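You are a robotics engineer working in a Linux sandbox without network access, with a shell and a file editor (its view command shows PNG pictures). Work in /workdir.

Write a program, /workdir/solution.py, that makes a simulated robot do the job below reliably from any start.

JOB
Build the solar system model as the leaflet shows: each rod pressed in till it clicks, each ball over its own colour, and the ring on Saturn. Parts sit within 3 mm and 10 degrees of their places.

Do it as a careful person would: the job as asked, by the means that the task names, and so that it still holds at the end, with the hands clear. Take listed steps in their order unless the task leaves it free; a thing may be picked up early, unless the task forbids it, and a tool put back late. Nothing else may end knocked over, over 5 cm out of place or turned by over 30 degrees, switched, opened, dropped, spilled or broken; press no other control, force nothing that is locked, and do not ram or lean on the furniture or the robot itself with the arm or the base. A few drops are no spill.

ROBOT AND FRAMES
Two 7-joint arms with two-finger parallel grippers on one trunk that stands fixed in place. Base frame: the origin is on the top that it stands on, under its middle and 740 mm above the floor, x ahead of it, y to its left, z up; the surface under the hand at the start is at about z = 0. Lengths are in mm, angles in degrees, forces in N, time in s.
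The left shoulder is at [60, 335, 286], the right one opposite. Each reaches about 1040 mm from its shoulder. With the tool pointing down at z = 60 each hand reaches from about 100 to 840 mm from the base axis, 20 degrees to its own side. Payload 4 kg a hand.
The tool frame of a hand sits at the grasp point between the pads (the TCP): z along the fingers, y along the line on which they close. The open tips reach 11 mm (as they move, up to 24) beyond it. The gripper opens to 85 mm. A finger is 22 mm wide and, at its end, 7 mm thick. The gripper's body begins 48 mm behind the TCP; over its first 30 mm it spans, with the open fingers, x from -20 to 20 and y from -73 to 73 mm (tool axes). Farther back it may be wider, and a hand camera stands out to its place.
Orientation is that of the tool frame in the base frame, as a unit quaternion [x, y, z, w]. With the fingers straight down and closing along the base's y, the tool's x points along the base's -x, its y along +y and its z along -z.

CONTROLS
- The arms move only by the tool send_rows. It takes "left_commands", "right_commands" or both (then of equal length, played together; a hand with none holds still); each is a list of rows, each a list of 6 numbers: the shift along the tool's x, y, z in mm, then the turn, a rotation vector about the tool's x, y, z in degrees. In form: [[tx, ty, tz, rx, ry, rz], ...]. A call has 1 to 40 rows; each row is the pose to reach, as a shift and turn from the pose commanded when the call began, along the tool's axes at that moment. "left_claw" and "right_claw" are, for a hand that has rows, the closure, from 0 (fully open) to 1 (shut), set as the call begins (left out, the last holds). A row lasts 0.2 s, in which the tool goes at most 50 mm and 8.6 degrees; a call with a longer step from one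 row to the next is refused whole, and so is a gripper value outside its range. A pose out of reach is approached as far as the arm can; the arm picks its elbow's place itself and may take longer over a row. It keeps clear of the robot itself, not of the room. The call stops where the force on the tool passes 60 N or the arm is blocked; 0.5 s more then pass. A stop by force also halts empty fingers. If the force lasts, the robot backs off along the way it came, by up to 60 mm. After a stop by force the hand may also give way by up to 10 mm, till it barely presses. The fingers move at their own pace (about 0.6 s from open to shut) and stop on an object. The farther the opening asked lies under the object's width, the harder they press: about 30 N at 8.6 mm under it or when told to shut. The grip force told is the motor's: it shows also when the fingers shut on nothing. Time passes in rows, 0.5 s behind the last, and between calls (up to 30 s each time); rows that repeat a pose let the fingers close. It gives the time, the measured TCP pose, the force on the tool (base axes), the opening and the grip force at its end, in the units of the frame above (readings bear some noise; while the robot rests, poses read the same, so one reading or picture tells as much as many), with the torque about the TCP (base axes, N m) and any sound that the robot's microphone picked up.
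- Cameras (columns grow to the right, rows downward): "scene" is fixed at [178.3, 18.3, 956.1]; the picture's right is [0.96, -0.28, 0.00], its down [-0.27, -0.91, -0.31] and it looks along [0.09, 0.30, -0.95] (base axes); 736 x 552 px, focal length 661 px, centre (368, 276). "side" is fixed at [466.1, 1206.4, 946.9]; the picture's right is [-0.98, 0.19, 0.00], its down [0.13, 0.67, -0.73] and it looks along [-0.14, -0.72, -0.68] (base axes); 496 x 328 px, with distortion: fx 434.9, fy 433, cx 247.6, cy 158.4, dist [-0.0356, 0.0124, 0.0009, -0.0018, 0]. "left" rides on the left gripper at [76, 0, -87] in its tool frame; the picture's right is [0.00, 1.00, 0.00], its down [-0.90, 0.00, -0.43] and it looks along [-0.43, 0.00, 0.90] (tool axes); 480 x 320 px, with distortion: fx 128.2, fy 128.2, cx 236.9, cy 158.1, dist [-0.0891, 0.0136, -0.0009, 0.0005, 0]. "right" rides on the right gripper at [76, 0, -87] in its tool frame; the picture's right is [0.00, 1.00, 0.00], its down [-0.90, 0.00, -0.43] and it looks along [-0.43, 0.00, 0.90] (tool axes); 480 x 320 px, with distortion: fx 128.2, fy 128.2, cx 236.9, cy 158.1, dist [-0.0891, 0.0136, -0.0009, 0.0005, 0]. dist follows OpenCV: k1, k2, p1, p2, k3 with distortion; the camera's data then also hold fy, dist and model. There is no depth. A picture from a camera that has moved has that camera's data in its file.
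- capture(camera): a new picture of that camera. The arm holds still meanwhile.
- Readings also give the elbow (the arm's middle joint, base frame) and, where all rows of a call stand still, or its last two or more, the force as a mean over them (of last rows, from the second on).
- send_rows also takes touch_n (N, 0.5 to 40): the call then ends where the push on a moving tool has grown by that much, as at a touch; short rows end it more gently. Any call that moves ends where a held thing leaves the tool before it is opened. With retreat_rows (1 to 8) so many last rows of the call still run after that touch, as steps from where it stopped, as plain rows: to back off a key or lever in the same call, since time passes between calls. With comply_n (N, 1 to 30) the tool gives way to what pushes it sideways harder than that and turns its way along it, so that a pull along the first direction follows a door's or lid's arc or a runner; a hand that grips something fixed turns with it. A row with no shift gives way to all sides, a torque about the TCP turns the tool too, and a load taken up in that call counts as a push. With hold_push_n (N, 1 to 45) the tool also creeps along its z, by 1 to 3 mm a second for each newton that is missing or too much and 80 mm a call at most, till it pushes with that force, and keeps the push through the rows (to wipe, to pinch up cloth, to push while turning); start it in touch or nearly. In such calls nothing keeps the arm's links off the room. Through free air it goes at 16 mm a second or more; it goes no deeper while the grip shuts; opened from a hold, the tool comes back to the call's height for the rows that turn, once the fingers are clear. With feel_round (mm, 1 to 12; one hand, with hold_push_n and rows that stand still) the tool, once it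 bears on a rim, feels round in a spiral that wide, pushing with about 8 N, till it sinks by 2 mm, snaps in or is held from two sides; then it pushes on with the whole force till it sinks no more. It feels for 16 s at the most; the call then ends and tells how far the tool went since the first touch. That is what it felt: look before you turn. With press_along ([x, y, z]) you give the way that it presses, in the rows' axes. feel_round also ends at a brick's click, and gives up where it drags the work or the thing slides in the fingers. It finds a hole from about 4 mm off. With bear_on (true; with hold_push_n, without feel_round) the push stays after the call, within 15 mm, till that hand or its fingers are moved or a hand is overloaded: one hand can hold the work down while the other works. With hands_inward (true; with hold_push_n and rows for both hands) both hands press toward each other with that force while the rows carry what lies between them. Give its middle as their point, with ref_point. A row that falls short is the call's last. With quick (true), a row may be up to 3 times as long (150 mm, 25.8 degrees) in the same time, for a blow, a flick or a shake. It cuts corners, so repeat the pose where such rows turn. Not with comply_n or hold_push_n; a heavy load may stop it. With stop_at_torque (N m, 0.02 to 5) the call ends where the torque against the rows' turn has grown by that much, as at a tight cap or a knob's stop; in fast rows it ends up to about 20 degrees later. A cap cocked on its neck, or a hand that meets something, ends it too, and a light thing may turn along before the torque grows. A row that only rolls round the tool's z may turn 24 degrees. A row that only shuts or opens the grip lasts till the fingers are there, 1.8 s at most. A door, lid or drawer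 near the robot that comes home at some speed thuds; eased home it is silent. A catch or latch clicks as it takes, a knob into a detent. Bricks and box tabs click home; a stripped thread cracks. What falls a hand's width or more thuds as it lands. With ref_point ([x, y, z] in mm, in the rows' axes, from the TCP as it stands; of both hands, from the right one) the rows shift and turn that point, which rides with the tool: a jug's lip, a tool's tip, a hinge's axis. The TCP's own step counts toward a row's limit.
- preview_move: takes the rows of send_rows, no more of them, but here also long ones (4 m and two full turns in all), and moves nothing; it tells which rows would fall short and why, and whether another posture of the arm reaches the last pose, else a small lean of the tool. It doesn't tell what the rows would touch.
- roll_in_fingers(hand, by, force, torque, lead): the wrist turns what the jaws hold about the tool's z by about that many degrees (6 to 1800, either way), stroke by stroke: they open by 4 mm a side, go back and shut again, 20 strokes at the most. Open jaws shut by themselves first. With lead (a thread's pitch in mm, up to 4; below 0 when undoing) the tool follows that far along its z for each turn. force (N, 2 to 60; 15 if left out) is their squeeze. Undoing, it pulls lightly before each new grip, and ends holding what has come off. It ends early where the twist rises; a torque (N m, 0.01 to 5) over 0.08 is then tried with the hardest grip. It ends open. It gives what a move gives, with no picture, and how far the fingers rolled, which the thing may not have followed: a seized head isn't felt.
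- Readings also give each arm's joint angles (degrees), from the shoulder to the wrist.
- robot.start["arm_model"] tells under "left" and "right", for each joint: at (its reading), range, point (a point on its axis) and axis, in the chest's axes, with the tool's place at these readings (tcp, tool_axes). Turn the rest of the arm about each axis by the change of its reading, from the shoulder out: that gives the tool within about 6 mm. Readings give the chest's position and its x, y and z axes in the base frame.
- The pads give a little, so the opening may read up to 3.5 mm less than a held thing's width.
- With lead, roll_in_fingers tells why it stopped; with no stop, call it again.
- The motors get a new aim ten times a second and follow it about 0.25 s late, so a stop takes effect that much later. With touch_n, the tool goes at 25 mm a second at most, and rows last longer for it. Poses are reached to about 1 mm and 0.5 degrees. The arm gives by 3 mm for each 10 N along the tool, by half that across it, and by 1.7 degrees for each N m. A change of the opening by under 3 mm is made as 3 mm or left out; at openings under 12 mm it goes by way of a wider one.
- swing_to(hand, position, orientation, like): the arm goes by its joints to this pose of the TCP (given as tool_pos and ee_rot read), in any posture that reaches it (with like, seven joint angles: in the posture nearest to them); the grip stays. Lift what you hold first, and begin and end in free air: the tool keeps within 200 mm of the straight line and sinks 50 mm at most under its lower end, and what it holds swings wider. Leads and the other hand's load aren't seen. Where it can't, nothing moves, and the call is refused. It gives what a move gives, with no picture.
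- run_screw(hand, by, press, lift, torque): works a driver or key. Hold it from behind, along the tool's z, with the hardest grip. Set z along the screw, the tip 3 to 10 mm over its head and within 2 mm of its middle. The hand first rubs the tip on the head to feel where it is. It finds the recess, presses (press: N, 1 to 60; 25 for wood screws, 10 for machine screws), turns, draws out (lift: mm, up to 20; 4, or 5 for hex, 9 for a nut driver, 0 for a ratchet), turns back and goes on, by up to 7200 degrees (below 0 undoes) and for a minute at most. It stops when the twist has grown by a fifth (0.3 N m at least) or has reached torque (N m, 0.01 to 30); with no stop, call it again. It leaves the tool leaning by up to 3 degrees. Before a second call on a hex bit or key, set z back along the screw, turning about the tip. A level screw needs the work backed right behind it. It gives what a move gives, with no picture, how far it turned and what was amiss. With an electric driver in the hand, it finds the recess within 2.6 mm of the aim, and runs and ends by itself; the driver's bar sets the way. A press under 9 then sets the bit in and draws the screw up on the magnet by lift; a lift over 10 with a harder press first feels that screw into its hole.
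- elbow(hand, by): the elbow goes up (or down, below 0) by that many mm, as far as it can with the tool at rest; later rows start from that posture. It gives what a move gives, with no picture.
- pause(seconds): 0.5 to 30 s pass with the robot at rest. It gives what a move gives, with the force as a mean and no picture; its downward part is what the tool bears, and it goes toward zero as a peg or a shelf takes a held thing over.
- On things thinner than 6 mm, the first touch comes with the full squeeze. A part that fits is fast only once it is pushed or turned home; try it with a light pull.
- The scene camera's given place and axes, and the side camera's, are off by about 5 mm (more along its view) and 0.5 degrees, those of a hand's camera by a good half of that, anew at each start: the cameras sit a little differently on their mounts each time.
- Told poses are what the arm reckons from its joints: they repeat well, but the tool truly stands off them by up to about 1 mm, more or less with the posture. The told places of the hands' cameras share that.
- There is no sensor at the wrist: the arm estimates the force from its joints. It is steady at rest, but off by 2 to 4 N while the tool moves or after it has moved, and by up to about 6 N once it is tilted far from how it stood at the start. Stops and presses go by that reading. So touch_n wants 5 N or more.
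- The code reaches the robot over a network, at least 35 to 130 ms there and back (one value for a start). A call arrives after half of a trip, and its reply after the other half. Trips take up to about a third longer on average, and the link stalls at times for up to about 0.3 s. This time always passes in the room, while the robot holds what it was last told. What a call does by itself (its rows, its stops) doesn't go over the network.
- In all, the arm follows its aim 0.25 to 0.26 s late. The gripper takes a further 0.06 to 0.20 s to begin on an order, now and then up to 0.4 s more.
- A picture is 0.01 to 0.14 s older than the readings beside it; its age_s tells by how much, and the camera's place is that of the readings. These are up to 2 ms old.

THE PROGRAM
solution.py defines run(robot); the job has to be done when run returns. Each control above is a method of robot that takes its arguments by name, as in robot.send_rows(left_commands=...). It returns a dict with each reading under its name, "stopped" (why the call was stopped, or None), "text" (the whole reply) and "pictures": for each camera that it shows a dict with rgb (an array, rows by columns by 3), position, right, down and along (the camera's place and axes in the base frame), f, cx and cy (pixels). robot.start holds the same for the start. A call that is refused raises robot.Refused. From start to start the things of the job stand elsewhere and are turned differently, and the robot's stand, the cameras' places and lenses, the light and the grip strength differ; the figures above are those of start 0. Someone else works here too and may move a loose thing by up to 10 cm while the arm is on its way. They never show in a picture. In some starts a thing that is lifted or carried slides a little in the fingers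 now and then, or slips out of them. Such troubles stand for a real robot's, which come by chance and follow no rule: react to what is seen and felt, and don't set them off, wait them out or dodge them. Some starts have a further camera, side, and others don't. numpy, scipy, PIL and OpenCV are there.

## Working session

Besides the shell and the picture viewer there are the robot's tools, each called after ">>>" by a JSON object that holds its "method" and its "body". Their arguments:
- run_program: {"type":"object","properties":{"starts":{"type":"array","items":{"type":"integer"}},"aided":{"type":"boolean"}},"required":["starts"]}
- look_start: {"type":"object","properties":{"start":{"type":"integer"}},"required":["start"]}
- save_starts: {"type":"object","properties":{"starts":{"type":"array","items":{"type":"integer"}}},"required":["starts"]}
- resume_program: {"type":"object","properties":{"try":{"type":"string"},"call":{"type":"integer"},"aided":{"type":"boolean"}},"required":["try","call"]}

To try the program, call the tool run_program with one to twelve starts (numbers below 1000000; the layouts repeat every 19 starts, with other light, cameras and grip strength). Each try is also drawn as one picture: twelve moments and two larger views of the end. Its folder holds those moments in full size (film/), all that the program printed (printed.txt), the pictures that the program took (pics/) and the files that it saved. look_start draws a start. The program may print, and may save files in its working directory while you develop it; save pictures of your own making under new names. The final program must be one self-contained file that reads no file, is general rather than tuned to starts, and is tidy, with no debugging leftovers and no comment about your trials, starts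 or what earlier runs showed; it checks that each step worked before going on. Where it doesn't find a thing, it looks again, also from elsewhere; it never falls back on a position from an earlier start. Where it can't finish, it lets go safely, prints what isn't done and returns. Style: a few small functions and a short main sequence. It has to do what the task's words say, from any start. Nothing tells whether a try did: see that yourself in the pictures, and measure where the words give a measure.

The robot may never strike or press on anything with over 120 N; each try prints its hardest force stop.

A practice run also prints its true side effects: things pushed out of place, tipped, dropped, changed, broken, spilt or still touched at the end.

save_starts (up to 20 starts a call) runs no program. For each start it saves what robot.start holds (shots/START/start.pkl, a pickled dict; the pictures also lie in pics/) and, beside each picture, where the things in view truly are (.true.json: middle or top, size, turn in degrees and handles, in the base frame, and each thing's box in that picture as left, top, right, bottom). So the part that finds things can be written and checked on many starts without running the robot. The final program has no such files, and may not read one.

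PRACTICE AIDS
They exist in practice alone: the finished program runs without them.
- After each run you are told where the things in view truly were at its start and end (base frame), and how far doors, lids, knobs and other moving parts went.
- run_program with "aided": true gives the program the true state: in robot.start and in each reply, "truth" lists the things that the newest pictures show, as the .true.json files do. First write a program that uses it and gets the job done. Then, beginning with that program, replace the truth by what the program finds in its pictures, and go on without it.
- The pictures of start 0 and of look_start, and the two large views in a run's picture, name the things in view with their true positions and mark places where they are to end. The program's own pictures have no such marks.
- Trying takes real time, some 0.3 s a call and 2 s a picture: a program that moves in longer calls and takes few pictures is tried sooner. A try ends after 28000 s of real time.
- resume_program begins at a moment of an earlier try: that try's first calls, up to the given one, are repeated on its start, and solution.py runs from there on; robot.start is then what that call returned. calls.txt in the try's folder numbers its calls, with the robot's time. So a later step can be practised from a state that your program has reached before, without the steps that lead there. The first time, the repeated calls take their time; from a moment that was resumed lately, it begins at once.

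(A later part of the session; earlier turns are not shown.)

```bash
cd /workdir && cat dev/p3_move.py
```

```text
# ---------------------------------------------------------------- moving
# A pose is the TCP's x, y and z, the yaw of the hand's camera side, and the fingers' tilt toward that side.

SHOULDERS = {"left": np.array([60.0, 335.0, 286.0]), "right": np.array([60.0, -335.0, 286.0])}
JOINT_SIGNS = {"left": np.array([-1, 1, 1, 1, 1, 1, 1]), "right": np.array([1, 1, -1, 1, -1, 1, -1])}
PARKING = {"left": (300, 660, 330, 50, 0), "right": (220, -110, 330, 55, 0)}
UPPER_ARM, FOREARM, HAND_LENGTH, FULL_OPENING, CAMERA = 421.0, 314.0, 310.0, 85.0, np.array([76.0, 0.0, -87.0])
RISE, YAWS = np.array([0.0, 0.0, 1.0, 0.0, 0.0]), np.arange(0, 360, 7.5)

ROBOT_BODY = np.concatenate([  # the left arm's column and shoulder; the camera mast's foot, bracket and pole
    beads((60, 330, 0), (60, 330, 240), 52), beads((60, 335, 280), (60, 335, 290), 96),
    beads((0, 0, 0), (0, 0, 40), 54), beads((-100, 0, 92), (34, 0, 92), 38), beads((-20, 0, 115), (-130, 0, 700), 25)])
BOUNDS = np.array([(0, 0, -1, -TRAY_TOP), (0.707, -0.707, 0, 420)])  # the table and the wall as planes (normal, offset)


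class Setback(Exception):
    """A step has not worked."""


def tool_axes(pose):
    """The tool's x, y and z as columns."""
    ahead, tilt = heading(pose[..., 3]), np.radians(pose[..., 4:5])
    x = np.cos(tilt) * ahead + np.sin(tilt) * UP
    z = np.sin(tilt) * ahead - np.cos(tilt) * UP
    return np.stack([x, np.cross(z, x), z], -1)


def poses_at(point, hold, tilts, yaws=YAWS):
    """Poses of these tilts and yaws in which hold, a point in the tool's axes, lies on point."""
    poses = np.array([(0, 0, 0, yaw, tilt) for tilt in tilts for yaw in yaws], float)
    poses[:, :3] = point - tool_axes(poses) @ hold
    return poses


def righting_tilt(axis):
    """The tilt at which a direction in the tool's axes points as far up as it can."""
    return np.degrees(np.arctan2(axis[..., 0], -axis[..., 2]))


def tip(opening):
    """How far the fingers reach beyond the TCP."""
    return 11 + 57 * (np.sqrt(1 - (opening / 114 - 0.105) ** 2) - 0.767)


def hand_boxes(opening):
    """Boxes (x, y and z ranges in the tool's axes) round one half of the hand, the finger's three first."""
    t, h = tip(opening), opening / 2
    return np.reshape([
        (-11, 11, h, h + 7.5, t - 38, t), (-11, 11, h, h + 12, t - 42, t - 14),
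        (-18, 18, h + 2, h + 30, t - 56, t - 38), (-20, 20, 8, 0.4 * h + 56, -80, t - 52), (-20, 20, 0, 30, -80, -48),
        (-42, 42, 0, 60, -110, -72), (-46, 46, 0, 46, -340, -110),
        (58, 98, 0, 18, -118, -74), (30, 78, 0, 46, -180, -135), (-66, -30, 0, 28, -150, -95)], (-1, 3, 2))


def corners(boxes):
    """The corners of the boxes and of their mirror images in the other half of the hand."""
    half = np.array([list(itertools.product(*box)) for box in boxes])
    return np.concatenate([half, half * [1, -1, 1]])


def clearance(positions, axes, opening, spheres, load=None):
    """For each place of the tool, the least gap between the hand, with its load, and the obstacles."""
    boxes = hand_boxes(opening)
    local = (spheres[:, :3] - positions[:, None]) @ axes
    local[..., 1] = np.abs(local[..., 1])
    gaps = [(np.linalg.norm(local - local.clip(*box.T), axis=-1) - spheres[:, 3]).min(1)
            for box in (*boxes, *([load.box] if load else []))]
    gaps += [load.height(positions, axes)] if load else []
    body = positions[:, None] + corners(boxes[2:]).reshape(-1, 3) @ axes.transpose(0, 2, 1)
    return np.minimum(np.min(gaps, 0), (BOUNDS[:, 3] - body @ BOUNDS[:, :3].T).min((1, 2)))


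def crowding(gap, wanted):
    """The cost of a gap: none from the wanted one on, 1 at half of it, and prohibitive at a touch."""
    return (2 * np.maximum(1 - gap / wanted, 0)) ** 2 + 5 * np.maximum(1.5 - gap, 0)


def cheapest(options):
    """Of pairs (cost, choice), the one that costs least."""
    return min(options, key=lambda option: option[0])


def detours(start, goal):
    """Poses beside and above the straight line between two poses, turned like the one or the other."""
    way = goal[:3] - start[:3]
    aside = unit(np.cross(UP, way))
    for along, side, height, ends in itertools.product((0.3, 0.7), (-90, 0, 90), (130, 190, 250), (start, goal)):
        yield np.r_[(start[:3] + along * way + side * aside)[:2], height, ends[3:]]


def roads(start, goal):
    """Level lines of poses between two: straight or bowed, turning early or late and either way, leaning or not."""
    progress, change = np.linspace(0, 1, 25)[:, None], goal - start
    arch, aside = np.sin(np.pi * progress), heading(bearing(change) + 90)[:2]
    turnings = [np.interp(progress, span, (0, 1)) for span in ((0, 1), (0, 0.6), (0.4, 1))]
    yaws = change[3] % 360, change[3] % -360
    for bow, turning, yaw, lean in itertools.product((0, -40, 40, -90, 90), turnings, yaws, (0, -28)):
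        shift = np.c_[progress * change[:2] + bow * arch * aside, np.full(len(arch), min(change[2], 0))]
        yield start + np.c_[shift, turning * yaw, turning * change[4] + lean * arch]


def paced(poses):
    """Poses along the same line, one for each row of a calm move."""
    effort = np.r_[0, np.linalg.norm(np.diff(poses, axis=0) / [14, 14, 14, 6, 6], axis=1).cumsum()]
    marks = np.linspace(0, effort[-1], 2 + int(effort[-1]))[1:]
    return np.transpose([np.interp(marks, effort, column) for column in poses.T])


def turned(order, *angles):
    return Rotation.from_euler(order, np.stack(angles, -1), degrees=True)


class Load:
    """How a part sits in a hand: its middle, its axis and a box round it, in the tool's axes.

    At tilt the part is upright; at resting_tilt it is to be set down. taken_at is the pose in which it was gripped."""
    def __init__(self, part, hand, resting_tilt):
        self.part, self.middle, self.axis = part, (part.pos - hand.pos) @ hand.axes * [1, 0, 1], part.axis @ hand.axes
        self.tilt, self.resting_tilt, self.taken_at = righting_tilt(self.axis), resting_tilt, hand.pose
        reach = np.maximum(np.abs(part.foot * self.axis), part.width / 2)
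        self.box = np.c_[self.middle - reach, self.middle + reach]

    def height(self, positions, axes):
        """How far its lowest point is above the table, for each place of the tool."""
        lean = np.arccos(np.abs(axes[:, 2] @ self.axis).clip(0, 1))
        drop = self.part.foot * np.cos(lean) + self.part.width / 2 * np.sin(lean)
        return positions[:, 2] + axes[:, 2] @ self.middle - drop


class Hand:
    """One arm. pose and frame are the pose and the axes last commanded; barred lists poses it has failed to reach."""
    def __init__(self, robot, side):
        self.robot, self.side, self.shoulder, self.mount = robot, side, SHOULDERS[side], np.zeros(6)
        self.load, self.barred, self.clicked = None, [], False
        parked = np.array(PARKING["left" if side == "right" else "right"][:3])
        self.other_hand = beads(parked + 50 * UP, parked + HAND_LENGTH * UP, 80)
        self.read(robot.start)
        self.take_stock()

    def read(self, reply):
        self.pos = np.array(reply[f"{self.side}_tool_pos"], float)
        self.axes = Rotation.from_quat(reply[f"{self.side}_ee_rot"]).as_matrix()
        self.force = np.array(reply[f"{self.side}_ft_force"], float)
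        self.opening, self.elbow_height = reply[f"{self.side}_opening"], reply[f"{self.side}_elbow"][2]
        self.stopped = reply["stopped"]
        self.clicked |= bool(re.search("heard.*(snap|click)", reply["text"]))
        if self.load:
            self.load.part.last_known = self.pos + self.axes @ self.load.middle
            if self.opening < self.load.part.width / 2 or "left the tool" in (self.stopped or ""):
                self.load = None
                self.take_stock()
                raise Setback("it slipped out of the fingers")

    def take_stock(self):
        self.pose = np.r_[self.pos, bearing(np.cross(UP, self.axes[:, 1])), righting_tilt(UP @ self.axes)]
        self.frame = self.axes

    def joints(self, poses):
        """The joint angles that reach the poses with the elbow straight up."""
        axes = tool_axes(poses)
        x, y, z = (poses[:, :3] - HAND_LENGTH * axes[..., 2] - self.shoulder).T
        span = np.sqrt(x * x + y * y + z * z).clip(150, UPPER_ARM + FOREARM - 1)
        lift = np.arccos((span ** 2 + UPPER_ARM ** 2 - FOREARM ** 2) / (2 * span * UPPER_ARM))
        bend = np.arccos((span ** 2 - UPPER_ARM ** 2 - FOREARM ** 2) / (2 * UPPER_ARM * FOREARM))
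        swing, pitch, bend = np.degrees([np.arctan2(y, x), np.arctan2(np.hypot(x, y), z) - lift, bend])
        wrist = turned("ZY", swing, pitch + bend).inv() * Rotation.from_matrix(axes * [-1, -1, 1])
        return np.c_[swing, pitch, 0 * swing, bend, wrist.as_euler("ZYZ", degrees=True)]

    def sweep(self, start, end, count=16):
        """The tool's positions and axes, and the joint angles, while these go evenly from one pose to the other."""
        q = np.linspace(*self.joints(np.array([start, end])), count).T
        upper, fore = turned("ZY", q[0], q[1]), turned("ZY", q[0], q[1] + q[3])
        tool = fore * turned("ZYZ", q[4], q[5], q[6] + 180)
        wrists = self.shoulder + upper.apply(UPPER_ARM * UP) + fore.apply(FOREARM * UP)
        return wrists + tool.apply(HAND_LENGTH * UP), tool.as_matrix(), q.T

    def strain(self, poses):
        """The cost of poses for the joints: large near their limits, near a straight wrist, and behind the mast."""
        swing, _, _, bend, twist, flex, roll = self.joints(poses).T
        excess = [abs(swing) - 90, 4 * (bend - 141), 35 - bend, 2 * (22 - flex), flex - 105,
                  abs(twist) - 135, abs(roll) - 150]
        cost = (roll / 250) ** 2 + (twist / 200) ** 2 + sum((np.maximum(e, 0) / 4) ** 2 for e in excess)
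        for pose in self.barred:
            apart = np.linalg.norm(tool_axes(poses) - tool_axes(pose), axis=(1, 2)) / 0.6
            cost += 5 * np.exp(-apart ** 2 - (np.linalg.norm(poses[:, :3] - pose[:3], axis=1) / 80) ** 2)
        return cost

    def rate(self, poses, opening, spheres, margin=14, lifts=(0, 15, 30, 45)):
        """The cost of coming down to each of the poses, from the arm's joints and from what stands near."""
        cost = np.max([self.strain(poses + lift * RISE) for lift in lifts], 0)
        easy, spheres = poses[cost < 10], np.r_[spheres, self.other_hand]
        gaps = [clearance(easy[:, :3] + lift * UP, tool_axes(easy), opening, spheres) for lift in lifts]
        cost[cost < 10] += crowding(np.min(gaps, 0), margin)
        return cost

    def send(self, rows, **options):
        self.read(self.robot.send_rows(**{f"{self.side}_commands": np.asarray(rows).tolist()}, **options))

    def push(self, shift, step=1.5, **options):
        """Goes straight on by shift, where the hand may meet something."""
        count, way = min(1 + int(np.linalg.norm(shift) / step), 40), unit(shift)
        self.send(np.linspace(0, np.r_[shift @ self.frame, 0, 0, 0], count + 1)[1:], **options)
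        self.pose = self.pose + np.r_[way * ((self.pos - self.pose[:3]) @ way) if self.stopped else shift, 0, 0]

    def give_up(self, pose, why):
        self.barred.append(pose)
        self.take_stock()
        raise Setback(f"the {self.side} hand did not get there ({why})")

    def check_arrival(self):
        if self.stopped or np.linalg.norm(self.pos - self.pose[:3]) > 6:
            self.give_up(self.pose, self.stopped or "out of reach")

    def move(self, point, step=30.0):
        """Goes straight to a point through free air."""
        self.push(point[:3] - self.pose[:3], step)
        self.check_arrival()

    def rise(self, height, step=10.0):
        """Goes straight up; where the arm cannot, it draws back along its fingers instead."""
        self.push(height * UP, step)
        if self.stopped or np.linalg.norm(self.pos - self.pose[:3]) > 6:
            self.take_stock()
            self.move(self.pos - height * self.axes[:, 2], step)

    def swing(self, goal):
        """Goes to a pose by the joints, elbow up; in stages where the way bows much."""
        positions, _, postures = self.sweep(self.pose, goal)
        sag = self.shoulder[2] + UPPER_ARM * np.cos(np.radians(postures[0, 1])) - self.elbow_height
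        if sag > 25:
            self.read(self.robot.elbow(hand=self.side, by=float(sag)))
        bow = np.linalg.norm(positions - np.linspace(self.pose[:3], goal[:3], len(positions)), axis=1).max()
        for position, axes, posture in list(zip(*self.sweep(self.pose, goal, 2 + int(bow / 120))))[1:]:
            self.read(self.robot.swing_to(
                hand=self.side, position=position.tolist(), orientation=Rotation.from_matrix(axes).as_quat().tolist(),
                like=(posture * JOINT_SIGNS[self.side]).tolist()))
            if self.stopped:
                break
        self.pose, self.frame = goal, tool_axes(goal)
        self.check_arrival()

    def route(self, goal, spheres, roundabout):
        """Poses to swing through, from above the hand to above goal, that keep the hand and its load clear."""
        def gaps(positions, axes, *_):
            return clearance(positions, axes, self.opening, np.r_[spheres, self.other_hand], self.load)

        def crossing(start, end):
            return 8 * crowding(gaps(*self.sweep(start, end)), 35).mean()

        def lifted(pose):
            poses = pose + np.outer((0, 30, 60, 100, 150), RISE)
            trouble = self.strain(poses) / 2 + 1.5 * crowding(gaps(poses[:, :3], tool_axes(poses)), 35)
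            return list(zip(np.maximum.accumulate(trouble) + poses[:, 2] / 300, poses))

        starts, ends = lifted(self.pose), lifted(goal)
        cost, direct = cheapest((a + crossing(start, end) + b, [start, end]) for a, start in starts for b, end in ends)
        room, options = gaps(*self.sweep(*direct)), [(cost + 100 * roundabout, direct)]
        for via in detours(self.pose, goal) if roundabout or room.min() < min(20, room[0] - 3, room[-1] - 3) else []:
            effort = self.strain(via[None])[0] + via[2] / 300
            if effort < 3:
                a, start = cheapest((a + crossing(pose, via), pose) for a, pose in starts)
                b, end = cheapest((b + crossing(pose, via), pose) for b, pose in ends)
                options.append((a + effort + b, [start, via, end]))
        return cheapest(options)[1]

    def travel(self, goal, spheres, roundabout=False):
        """Rises, crosses over, and comes down at goal; by a detour where the robot refuses the first way."""
        if np.abs(goal - self.pose).max() < 0.5:
            return
        start, *others = self.route(goal, spheres, roundabout)
        if start[2] > self.pose[2]:
            self.rise(start[2] - self.pose[2], 30)
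        try:
            for pose in others:
                self.swing(pose)
        except self.robot.Refused as refusal:
            if roundabout:
                self.give_up(goal, refusal)
            self.take_stock()
            self.travel(goal, spheres, roundabout=True)
        if self.pose[2] > goal[2]:
            self.move(goal)

    def skim(self, road, goal, spheres):
        """The cost of a road to goal, and its poses, raised as little as keeps the hand and its load clear."""
        def trouble(poses):
            gaps = clearance(poses[:, :3], tool_axes(poses), self.opening, np.r_[spheres, self.other_hand], self.load)
            return self.strain(poses) / 2 + crowding(gaps, 20)

        lifts = np.array([0, 12, 25, 40, 55, 70, 90, 120, 160])
        poses = (road + lifts[:, None, None] * RISE).reshape(-1, 5)
        if self.strain(poses).reshape(len(lifts), -1).min(0).max() > 10:
            return np.inf, road
        needed = lifts[(trouble(poses).reshape(len(lifts), -1) + lifts[:, None] / 100).argmin(0)]
        road = road + np.outer(maximum_filter(needed, 3), RISE)
        road = paced(np.array([self.pose, *road, np.r_[goal[:3], road[-1, 3:]]]))
        return trouble(road).max() + road[:, 2].mean() / 80 + len(road) / 40, road

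    def convey(self, goal, spheres):
        """Carries the load to goal, low and calmly, so that it cannot fall far; by swings where no road allows that."""
        cost, road = cheapest(self.skim(road, goal, spheres) for road in roads(self.pose, goal))
        if cost > 10 or np.abs(self.frame - tool_axes(self.pose)).max() > 0.02:
            return self.travel(goal, spheres)
        for poses in np.array_split(road, 1 + len(road) // 28):
            turns = Rotation.from_matrix(self.frame.T @ tool_axes(poses)).as_rotvec(degrees=True)
            self.send(np.c_[(poses[:, :3] - self.pose[:3]) @ self.frame, turns])
            self.pose, self.frame = poses[-1], tool_axes(poses[-1])
            self.check_arrival()
        self.swing(goal)

    def grip(self, opening):
        self.load = None
        self.send(np.zeros((4, 6)), **{f"{self.side}_claw": float(np.clip(1 - opening / FULL_OPENING, 0, 1))})

    def look(self):
        fingers = self.pos + corners(hand_boxes(self.opening)[:5]) @ self.axes.T
        return View(self.robot.capture(camera=self.side)["pictures"][self.side], self.mount, fingers)
```

```bash
cd /workdir && sed -n 1,400p dev/p4_job.py
```

```text
# ---------------------------------------------------------------- knowing where things are

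LOOKOUTS = (("right", (140, 80, 260, 100, 10)), ("right", (290, 240, 280, 60, 15)),
            ("left", (420, 470, 280, 20, 0)), ("left", (330, 620, 280, 50, 0)))
TABLE_EDGES = np.array([(-0.707, 0.707, 260), (0.707, -0.707, 440), (0.707, 0.707, 900), (-0.707, -0.707, 150)])
CLEAREST_VIEWS = 4  # of more views than this, some may show the part hidden
WHOLE_TABLE = np.array([[-290.0, -420.0], [950.0, 820.0]])


def on_table(points, margin=0):
    return (points[:, :2] @ TABLE_EDGES[:, :2].T < TABLE_EDGES[:, 2] - margin).all(1)


class Bench:
    """The hands, and what is known about the table. felt is what fingers have met."""
    def __init__(self, robot):
        self.robot, self.hands = robot, {side: Hand(robot, side) for side in SHOULDERS}
        self.rods, self.balls, self.ring = [Rod(p) for p in PLANETS], [Ball(p) for p in PLANETS], Ring()
        self.parts = [*self.rods, *self.balls, self.ring]
        self.disc, self.rack, self.tray, self.stand, self.leaflet = None, None, None, None, None
        self.scene_mount, self.first_view, self.felt = np.zeros(6), None, np.zeros((0, 4))

    def goal(self, part):
        return placed(SOCKETS[part.planet], self.disc) + part.seat * UP

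    def in_place(self, part):
        return part.pos is not None and part.upright and np.linalg.norm(part.pos - self.goal(part)) < 3

    def set_disc(self, pose, doubt=0.0):
        """Notes the disc's pose, if it differs by more than doubt from the known one, and moves what is on it along."""
        pose, sockets = np.r_[pose[:2], DISC_TOP, pose[3]], list(SOCKETS.values())
        if self.disc is None or np.abs(placed(sockets, pose) - placed(sockets, self.disc)).max() > doubt:
            riding = [part for part in self.parts if self.disc is not None and self.in_place(part)]
            self.disc = pose
            for part in riding:
                part.pos = self.goal(part)

    def boards(self):
        """The rack and the tray as far as they are known: pose, half sizes and top."""
        boards = (self.tray, TRAY_HALF, TRAY_TOP), (self.rack, RACK_HALF, RACK_TOP)
        return [board for board in boards if board[0] is not None]

    def nests(self):
        """The rack's holes that rods have been drawn from."""
        return np.reshape([rod.nest for rod in self.rods if rod.nest is not None], (-1, 3))

    def note_nest(self, rod):
        """Notes the hole that the rod stands in, which also tells more exactly where the rack is."""
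        rod.nest = np.r_[rod.pos[:2], RACK_TOP]
        for hole in [] if self.rack is None else placed(RACK_HOLES, self.rack):
            if np.linalg.norm((rod.nest - hole)[:2]) < 8:
                self.rack = self.rack + np.r_[(rod.nest - hole)[:2], 0, 0]

    def floor(self, points):
        """The height of what lies under the points."""
        height = np.where(outside(points, [(*self.disc[:2], DISC_RADIUS)]), 0.0, DISC_TOP)
        for pose, half, top in self.boards():
            height[(np.abs(relative(points, pose)[:, :2]) < half).all(1)] = top
        return height

    def known(self, *without):
        """The parts whose places are known, as spheres."""
        spheres = [part.spheres() for part in self.parts if part.pos is not None and part not in without]
        return np.concatenate([np.zeros((0, 4)), *spheres])

    def obstacles(self, *without):
        pegs = [] if self.tray is None else placed(PEGS, self.tray)
        pegs = [beads(peg, peg + (PEG_HEIGHT - 3) * UP, 3) for peg in pegs]
        leaflet = [] if self.leaflet is None else [np.insert(placed(LEAFLET, self.leaflet), 3, 60, 1)]
        return np.concatenate([ROBOT_BODY, self.felt, self.known(*without), *pegs, *leaflet])

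    def crowd(self, point, *without):
        """The obstacles, with those of the disc, the rack and the tray that are higher than the floor at the point."""
        rings = [radius * heading(np.arange(0, 360, 700 / radius)) for radius in np.arange(DISC_RADIUS - 8, 0, -20)]
        tops = [np.concatenate(rings) + self.disc[:3]]
        for pose, half, top in self.boards():
            x, y = np.meshgrid(*(np.linspace(8 - size, size - 8, 13) for size in half))
            tops.append(placed(np.c_[x.ravel(), y.ravel(), 0 * x.ravel()], pose) * [1, 1, 0] + top * UP)
        tops = np.concatenate(tops)
        raised = np.insert(tops[tops[:, 2] > self.floor(point[None]) + 3] - 8 * UP, 3, 8, 1)
        return np.r_[self.obstacles(*without), raised]

    def vacant(self, part, area, step):
        """Where in the area the part could be: on the table, and not where another thing is."""
        taken = [(*other.pos[:2], 0.4 * (other.width + part.width) + 8 * (other.done and other.width == part.width))
                 for other in self.parts if other.pos is not None and other is not part and not other.lying]
        stand = [] if self.stand is None or part is self.ring else [(*self.stand[:2], RING_INNER)]
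        cells = grid(area, 0, step).reshape(-1, 3)
        along, before, _ = relative(cells, self.leaflet).T
        cells = cells[on_table(cells, -5) & ((before > 2) | (abs(along) > LEAFLET_REACH - 10))]
        return cells[outside(cells, taken + stand)]

    def resting(self, part, cells):
        """Where the part's middle would be if it rested at each of the cells."""
        height = np.max([self.floor(cells + point) - point[2] for point in part.underside()], 0)
        if part is self.ring:
            on_stand = self.stand is None or ~outside(cells, [(*self.stand[:2], RING_INNER)])
            height[on_stand] = STAND_TOP + part.foot
        elif isinstance(part, Rod) and part.upright and self.rack is not None:
            holes, reach = (placed(RACK_HOLES, self.rack), 20) if part.nest is None else (self.nests(), 6)
            height[~outside(cells, np.insert(holes[:, :2], 2, reach, 1))] = RACK_FLOOR + part.foot
        return np.c_[cells[:, :2], height]

    def park(self, *hands):
        for hand in hands:
            hand.travel(np.array(PARKING[hand.side], float), self.obstacles())

    def use(self, hand):
        """Takes the other hand out of this one's way."""
        self.park(*(other for other in self.hands.values() if other is not hand))
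        return hand

    def overviews(self):
        """Views of the table: from the fixed camera, then from the hands at several places."""
        self.park(*self.hands.values())
        yield View(self.robot.capture(camera="scene")["pictures"]["scene"], self.scene_mount)
        for side, pose in LOOKOUTS:
            self.use(self.hands[side]).travel(np.array(pose, float), self.obstacles())
            yield self.hands[side].look()


def disc_in(view, guess=None):
    """The disc's pose in this view, near the guess or else anywhere; None if it does not show."""
    pose = None if guess is None else fit_disc(view, guess, trusted=True)
    return fit_disc(view, spot_disc(view)) if pose is None else pose


def find_disc(bench):
    """Notes where the disc is now."""
    for view in bench.overviews():
        pose = disc_in(view, bench.disc)
        if pose is not None:
            return bench.set_disc(pose, 2.5)
    raise Setback("the disc is nowhere to be seen")


def odds(bench, part, cells, benefit):
    """How likely a part that has been searched for is at the cells: as far as the fixed camera's picture had changed.

    Off the disc, where that camera does not see everything, it is no less than benefit. A fallen rod seldom stands."""
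    if part.searched_in is None:
        return np.ones(len(cells))
    change = novelty(part.searched_in, bench.first_view, part.body(cells, part.searched_in.eye)).mean(1)
    change = np.maximum(change, benefit * outside(cells, [(*bench.disc[:2], DISC_RADIUS)]))
    if isinstance(part, Rod) and part.upright and part.nest is not None:
        change[cells[:, 2] - part.foot > bench.floor(cells) - 1] *= 0.4
    return change


def nearness(part, cells):
    """Weights for a search: more near where the part was last, less where it has been missed."""
    weight = np.prod([1 - 0.4 * ~outside(cells, [(*place[:2], 40)]) for place in part.missed_at], 0)
    away = 0 if part.last_known is None else np.linalg.norm(cells[:, :2] - part.last_known[:2], axis=1)
    return weight * (0.55 + 0.45 * np.exp(-(away / 280) ** 2))


def spot(bench, views, part, area, step, benefit=0.6, prior=lambda part, cells: 1):
    """Notes the likeliest place in the area, and the likeliest attitude, for the part; gives their score."""
    on_the_model = bench.goal(part) + np.arange(0, 1 if isinstance(part, Rod) else part.entry, 4)[:, None] * UP
    options, vacant = [(0.0, None, UP)], bench.vacant(part, area, step)
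    for part.axis in part.attitudes(part.pos is not None):
        cells = bench.resting(part, vacant)
        if part.strayed and part.upright:
            cells = np.r_[cells, on_the_model]
        weight = odds(bench, part, cells, benefit)
        cells, weight = cells[weight > 0.3], weight[weight > 0.3]
        if len(cells):
            score = weight * np.sort([likeness(view, part, cells) for view in views], 0)[-CLEAREST_VIEWS:].mean(0)
            score *= prior(part, cells)
            options.append((score.max(), cells[score.argmax()], part.axis))
    score, part.pos, part.axis = max(options, key=lambda option: option[0])
    return score


def find_parts(bench, view):
    """Notes the rack, the tray and the parts that show in this view and have no known place yet."""
    busy = [(*bench.disc[:2], DISC_RADIUS)]
    if bench.rack is None:
        bench.rack = spot_holder(view, bench.rods, RACK_HOLES, RACK_FLOOR, busy)
        for rod, hole in zip(bench.rods, [] if bench.rack is None else placed(RACK_HOLES, bench.rack)):
            rod.pos = hole + rod.foot * UP
    if bench.tray is None:
        bench.tray = spot_holder(view, bench.balls, PEGS, TRAY_TOP, busy)
    for ball, peg in zip(bench.balls, [] if bench.tray is None else placed(PEGS, bench.tray)):
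        if ball.pos is None and spot(bench, [view], ball, around(peg, 42), 1.5) < 0.33:
            ball.pos = None
    if bench.ring.pos is None:
        if spot(bench, [view], bench.ring, WORK_AREA, 2.5) < 0.5:
            bench.ring.pos = None
        bench.stand = bench.ring.pos


def survey(bench):
    """Finds all things anew."""
    for count, view in enumerate(bench.overviews()):
        if count == 0:
            bench.first_view, bench.leaflet = view, spot_leaflet(view)
            bench.rack, bench.tray, bench.stand = None, None, None
            for part in bench.parts:
                part.pos = None
        find_parts(bench, view)
        if all(part.pos is not None for part in bench.parts):
            break
    bench.first_view.hide(bench.known())
    for part in bench.parts:
        part.last_known = part.pos


def search(bench, part):
    """Looks for a part that is no longer where it was, above all where the fixed camera's picture has changed."""
    part.strayed, part.lost, sightings = True, True, [(0.12, None, UP)]
    for count, view in enumerate(bench.overviews()):
        view.hide(np.r_[bench.known(part), ROBOT_BODY[ROBOT_BODY[:, 2] < 100]])
        part.pos, part.axis, part.searched_in = None, UP, part.searched_in if count else view
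        score = spot(bench, [view], part, WHOLE_TABLE, 3, 0.6 if count else 0, nearness)
        sightings.append((score, part.pos, part.axis))
        if score > 0.3:
            break
    _, part.pos, part.axis = max(sightings, key=lambda sighting: sighting[0])
    if part.pos is None:
        part.missed_at = []
        raise Setback("it is nowhere to be seen")


def look_around(bench, hand, poses, spheres, traits, count):
    """Views from so many of the poses, chosen to differ as much as can be in their traits."""
    chosen = [0]
    while len(chosen) < min(count, len(poses)):
        chosen.append(np.linalg.norm(traits[:, None] - traits[chosen], axis=2).min(1).argmax())
    for pose in sorted(poses[chosen], key=lambda p: hand.joints(p[None])[0, 6]) if len(poses) else []:
        try:
            bench.use(hand).travel(pose, spheres)
            yield hand.look()
        except Setback:
            if hand.stopped:
                raise


def calibrate_hand(bench, hand):
    """Looks at the disc from several sides to learn how the hand's camera truly sits."""
    hand.mount = np.zeros(6)
    poses, spheres = poses_at(bench.disc[:3], [5, 0, 135], range(-20, 41, 10)), bench.obstacles()
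    poses = poses[hand.rate(poses, hand.opening, spheres, 45, [0]) < 0.8]
    views = list(look_around(bench, hand, poses, spheres, tool_axes(poses).reshape(-1, 9), 5))
    discs = [fit_disc(view, spot_disc(view, around(bench.disc, 130))) for view in views]
    seen = [(view, disc) for view, disc in zip(views, discs) if disc is not None]
    if len(seen) < 3:
        raise Setback(f"the {hand.side} camera does not see the disc")
    hand.mount, disc, disagreement = calibrate(*zip(*seen))
    if disagreement > 4:
        raise Setback("the disc moved while it was measured")
    bench.set_disc(disc)


def align_overview(bench):
    """Corrects the fixed camera's place by the disc as the hands have measured it."""
    view = next(bench.overviews())
    seen = disc_in(view)
    if seen is not None:
        on_top = view.eye + (seen[:3] - view.eye) * (DISC_TOP - view.eye[2]) / (seen[2] - view.eye[2])
        if np.linalg.norm(bench.disc[:3] - on_top) < 25:
            bench.scene_mount[:3] += view.axes @ (bench.disc[:3] - on_top)


def get_ready(bench):
    """Finds the kit, brings the cameras into agreement, and finds it again with them."""
    find_disc(bench)
    survey(bench)
    for hand in bench.hands.values():
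        calibrate_hand(bench, hand)
    align_overview(bench)
    survey(bench)


# ---------------------------------------------------------------- handling the parts

LOWEST_TILT, HIGHEST_TILT, SPARE_TILT = -38, 52, 5
ROD_GRIPS = (0, 0.2, -0.35, -0.7, -1.1)  # from a lying rod's handle toward its nearer end, in half lengths
ROD_NUDGES = (0, -10, 10, -20, 20, -32, 32, 90)  # angles between a lying rod and a push


def open_for(part):
    return 17 if part.lying else min(max(part.width + 14, 28), FULL_OPENING)


def hold_for(part, room, *tilts):
    """Where the pads are to meet the part, whose middle is room above the floor: as deep as these tilts allow."""
    sin, cos = np.sin(np.radians(tilts)), np.cos(np.radians(tilts))
    aside = -6 * sin.mean(0)
    depth = np.minimum(((room - 1.3 - 11 * abs(sin) - aside * sin) / cos).min(0), 14)
    return np.stack([aside, 0 * aside, tip(part.width) - depth], -1), depth


def best_pose(hand, poses, opening, spheres):
    cost = hand.rate(poses, opening, spheres)
    return poses[cost.argmin()], cost.min()


def plan_direct(bench, part, hands):
    """The hand, the pose and the tilt that suit both taking the upright part and setting it in its place, or None."""
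    near, best = bench.crowd(part.pos, part), (8.0, None)
    far = bench.obstacles(*(other for other in bench.parts if other.planet == part.planet))
    for rank, tilt in enumerate(part.tilts if part.upright else ()):
        hold, depth = hold_for(part, part.pos[2] - bench.floor(part.pos[None])[0], tilt)
        above, cost = part.handle * UP, 0.15 * rank + max(1 - depth, 0)
        for hand in hands:
            if cost < best[0]:
                grasp, taking = best_pose(hand, poses_at(part.pos + above, hold, [tilt]), open_for(part), near)
                setting = best_pose(hand, poses_at(bench.goal(part) + above, hold, [tilt]), open_for(part), far)[1]
                best = cheapest([best, (cost + taking + setting, (hand, grasp, tilt))])
    return best[1]


def plan_turn(bench, part, hands):
    """The hand, the pose, and the tilt for setting down, that bring a part as near to upright as can be; or None.

    A lying rod is either stood up in one go, or else carried to where that can be done."""
    rod, room = isinstance(part, Rod), part.pos[2] - bench.floor(part.pos[None])[0]
    yaws = bearing(part.axis) + np.array([0, 180]) if part.lying else YAWS
    poses = poses_at(part.pos, np.zeros(3), np.arange(LOWEST_TILT, HIGHEST_TILT + 1, 6), yaws)
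    handles = part.handle + np.repeat(ROD_GRIPS if part.lying else 0, len(poses))[:, None] * part.foot
    poses = np.resize(poses, (len(handles), 5))
    axis, tilts = part.axis @ tool_axes(poses), poses[:, 4]
    nearer_end = -np.sign(axis[:, 2:])
    top = nearer_end * axis if rod and part.lost else axis
    final = righting_tilt(top).clip(LOWEST_TILT, HIGHEST_TILT)
    lean = np.degrees(np.arccos((top * heading(final - 90)[:, [0, 2, 1]]).sum(1).clip(-1, 1)))
    if part.lying:
        final, lean = np.where(lean < SPARE_TILT, righting_tilt(top), tilts), np.where(lean < SPARE_TILT, 0, 90)
    low = [tilts] if part.lying else [final] if rod else [tilts, final]
    hold, depth = hold_for(part, min(room, part.width / 2), *low)
    poses[:, :3] += handles * nearer_end * part.axis - np.einsum("nij,nj->ni", tool_axes(poses), hold)
    cost = np.array([hand.rate(poses, open_for(part), bench.crowd(part.pos, part), 10) for hand in hands])
    cost[(cost > 8) | (handles.T < part.handle) & (np.abs(tilts - 7) > 35)] = np.inf
    cost += lean / 20 + (np.abs(tilts) + np.abs(final)) / 150 + (0 if rod else np.maximum(4.5 - depth, 0))
    cost += np.abs(handles.T - part.handle) / 40
    cost += [[hand.side == "right"] for hand in hands]  # only the left hand reaches the rack
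    which, best = np.unravel_index(cost.argmin(), cost.shape)
    return (hands[which], poses[best], final[best]) if np.isfinite(cost.min()) else None


def plan_grasp(bench, part, hands):
    return plan_direct(bench, part, hands) or plan_turn(bench, part, hands)


def locate(bench, part, views, reach=0):
    """Notes the part's exact place from close views, in which it is first sought within reach."""
    expected, pointing, score = part.pos, part.axis, min(len(views), 1)
    if views and reach:
        part.pos = None
        score = spot(bench, views, part, around(expected, reach), 2.5)
    part.searched_in = None
    if score > 0.25:
        views = sorted(views, key=lambda view: -likeness(view, part, part.pos[None])[0])[:CLEAREST_VIEWS]
        score = spot(bench, views, part, around(part.pos, 16), 1.5)
    needed = 0.22 if reach and isinstance(part, Rod) else 0.15
    if score <= 0.25 or score * fit_part(views, part, [3, 3, 1.5 if part.strayed else 0.3]) < needed:
        part.miss(expected)
        raise Setback("it is not where it was thought to be")
    if isinstance(part, Rod):
        part.lost |= abs(part.axis @ pointing) < 0.7
        part.axis = part.axis if part.lost or part.axis @ pointing > 0 else -part.axis
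        level = bench.floor(part.pos + part.underside()).max() + ROD_RADIUS
        if abs(part.axis[2]) < 0.17 and abs(part.pos[2] - level) < 7:
            part.pos, part.axis = np.r_[part.pos[:2], level], heading(bearing(part.axis))


def measure(bench, hand, part, grasp):
    """Looks at the part from the left, from the right and from straight on."""
    views, spheres, axes = [], bench.crowd(part.pos), tool_axes(grasp)
    for side in (-1, 1, 0):
        sights = [(16 - 0.3 * back, side * aside, 70 + back) for back in (0, 25, 50, 80) for aside in (70, 45)]
        poses = np.array([np.r_[part.pos - axes @ sight, grasp[3:]] for sight in sights])
        cost = hand.rate(poses, hand.opening, spheres, 25, [0]) + np.arange(len(poses)) * 0.05
        if cost.min() < 3 or not (side or views):
            hand.travel(poses[cost.argmin()], spheres)
            views.append(hand.look())
    locate(bench, part, views)


def in_sight(bench, part, eyes):
    """From which of the eyes the part shows past the obstacles, even if it lies low."""
    point, spheres = np.r_[part.pos[:2], bench.floor(part.pos[None]) + part.width / 2], bench.crowd(part.pos, part)
    lines, centres = eyes - point, spheres[:, :3] - point
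    nearest = (lines @ centres.T / (lines ** 2).sum(1)[:, None]).clip(0, 1)[..., None] * lines[:, None]
    return (np.linalg.norm(nearest - centres, axis=-1) > spheres[:, 3] + part.width / 4).all(1)


def examine(bench, part):
    """Looks at a part that has strayed from all sides, to learn how it lies."""
    spheres, others = bench.crowd(part.pos), bench.known(part)
    poses = np.concatenate([poses_at(part.pos, [0, 0, back], (-36, -24, -10, 10, 30)) for back in (60, 90, 130)])
    hand, free = max(((hand, hand.rate(poses, hand.opening, spheres, 25, [0]) < 1.5) for hand in bench.hands.values()),
                     key=lambda option: option[1].sum())
    eyes = poses[:, :3] + tool_axes(poses) @ CAMERA
    clear = free & in_sight(bench, part, eyes)
    good = clear if clear.sum() > 10 else free
    views = list(look_around(bench, hand, poses[good], spheres, unit(eyes[good] - part.pos), 6))
    for view in views:
```

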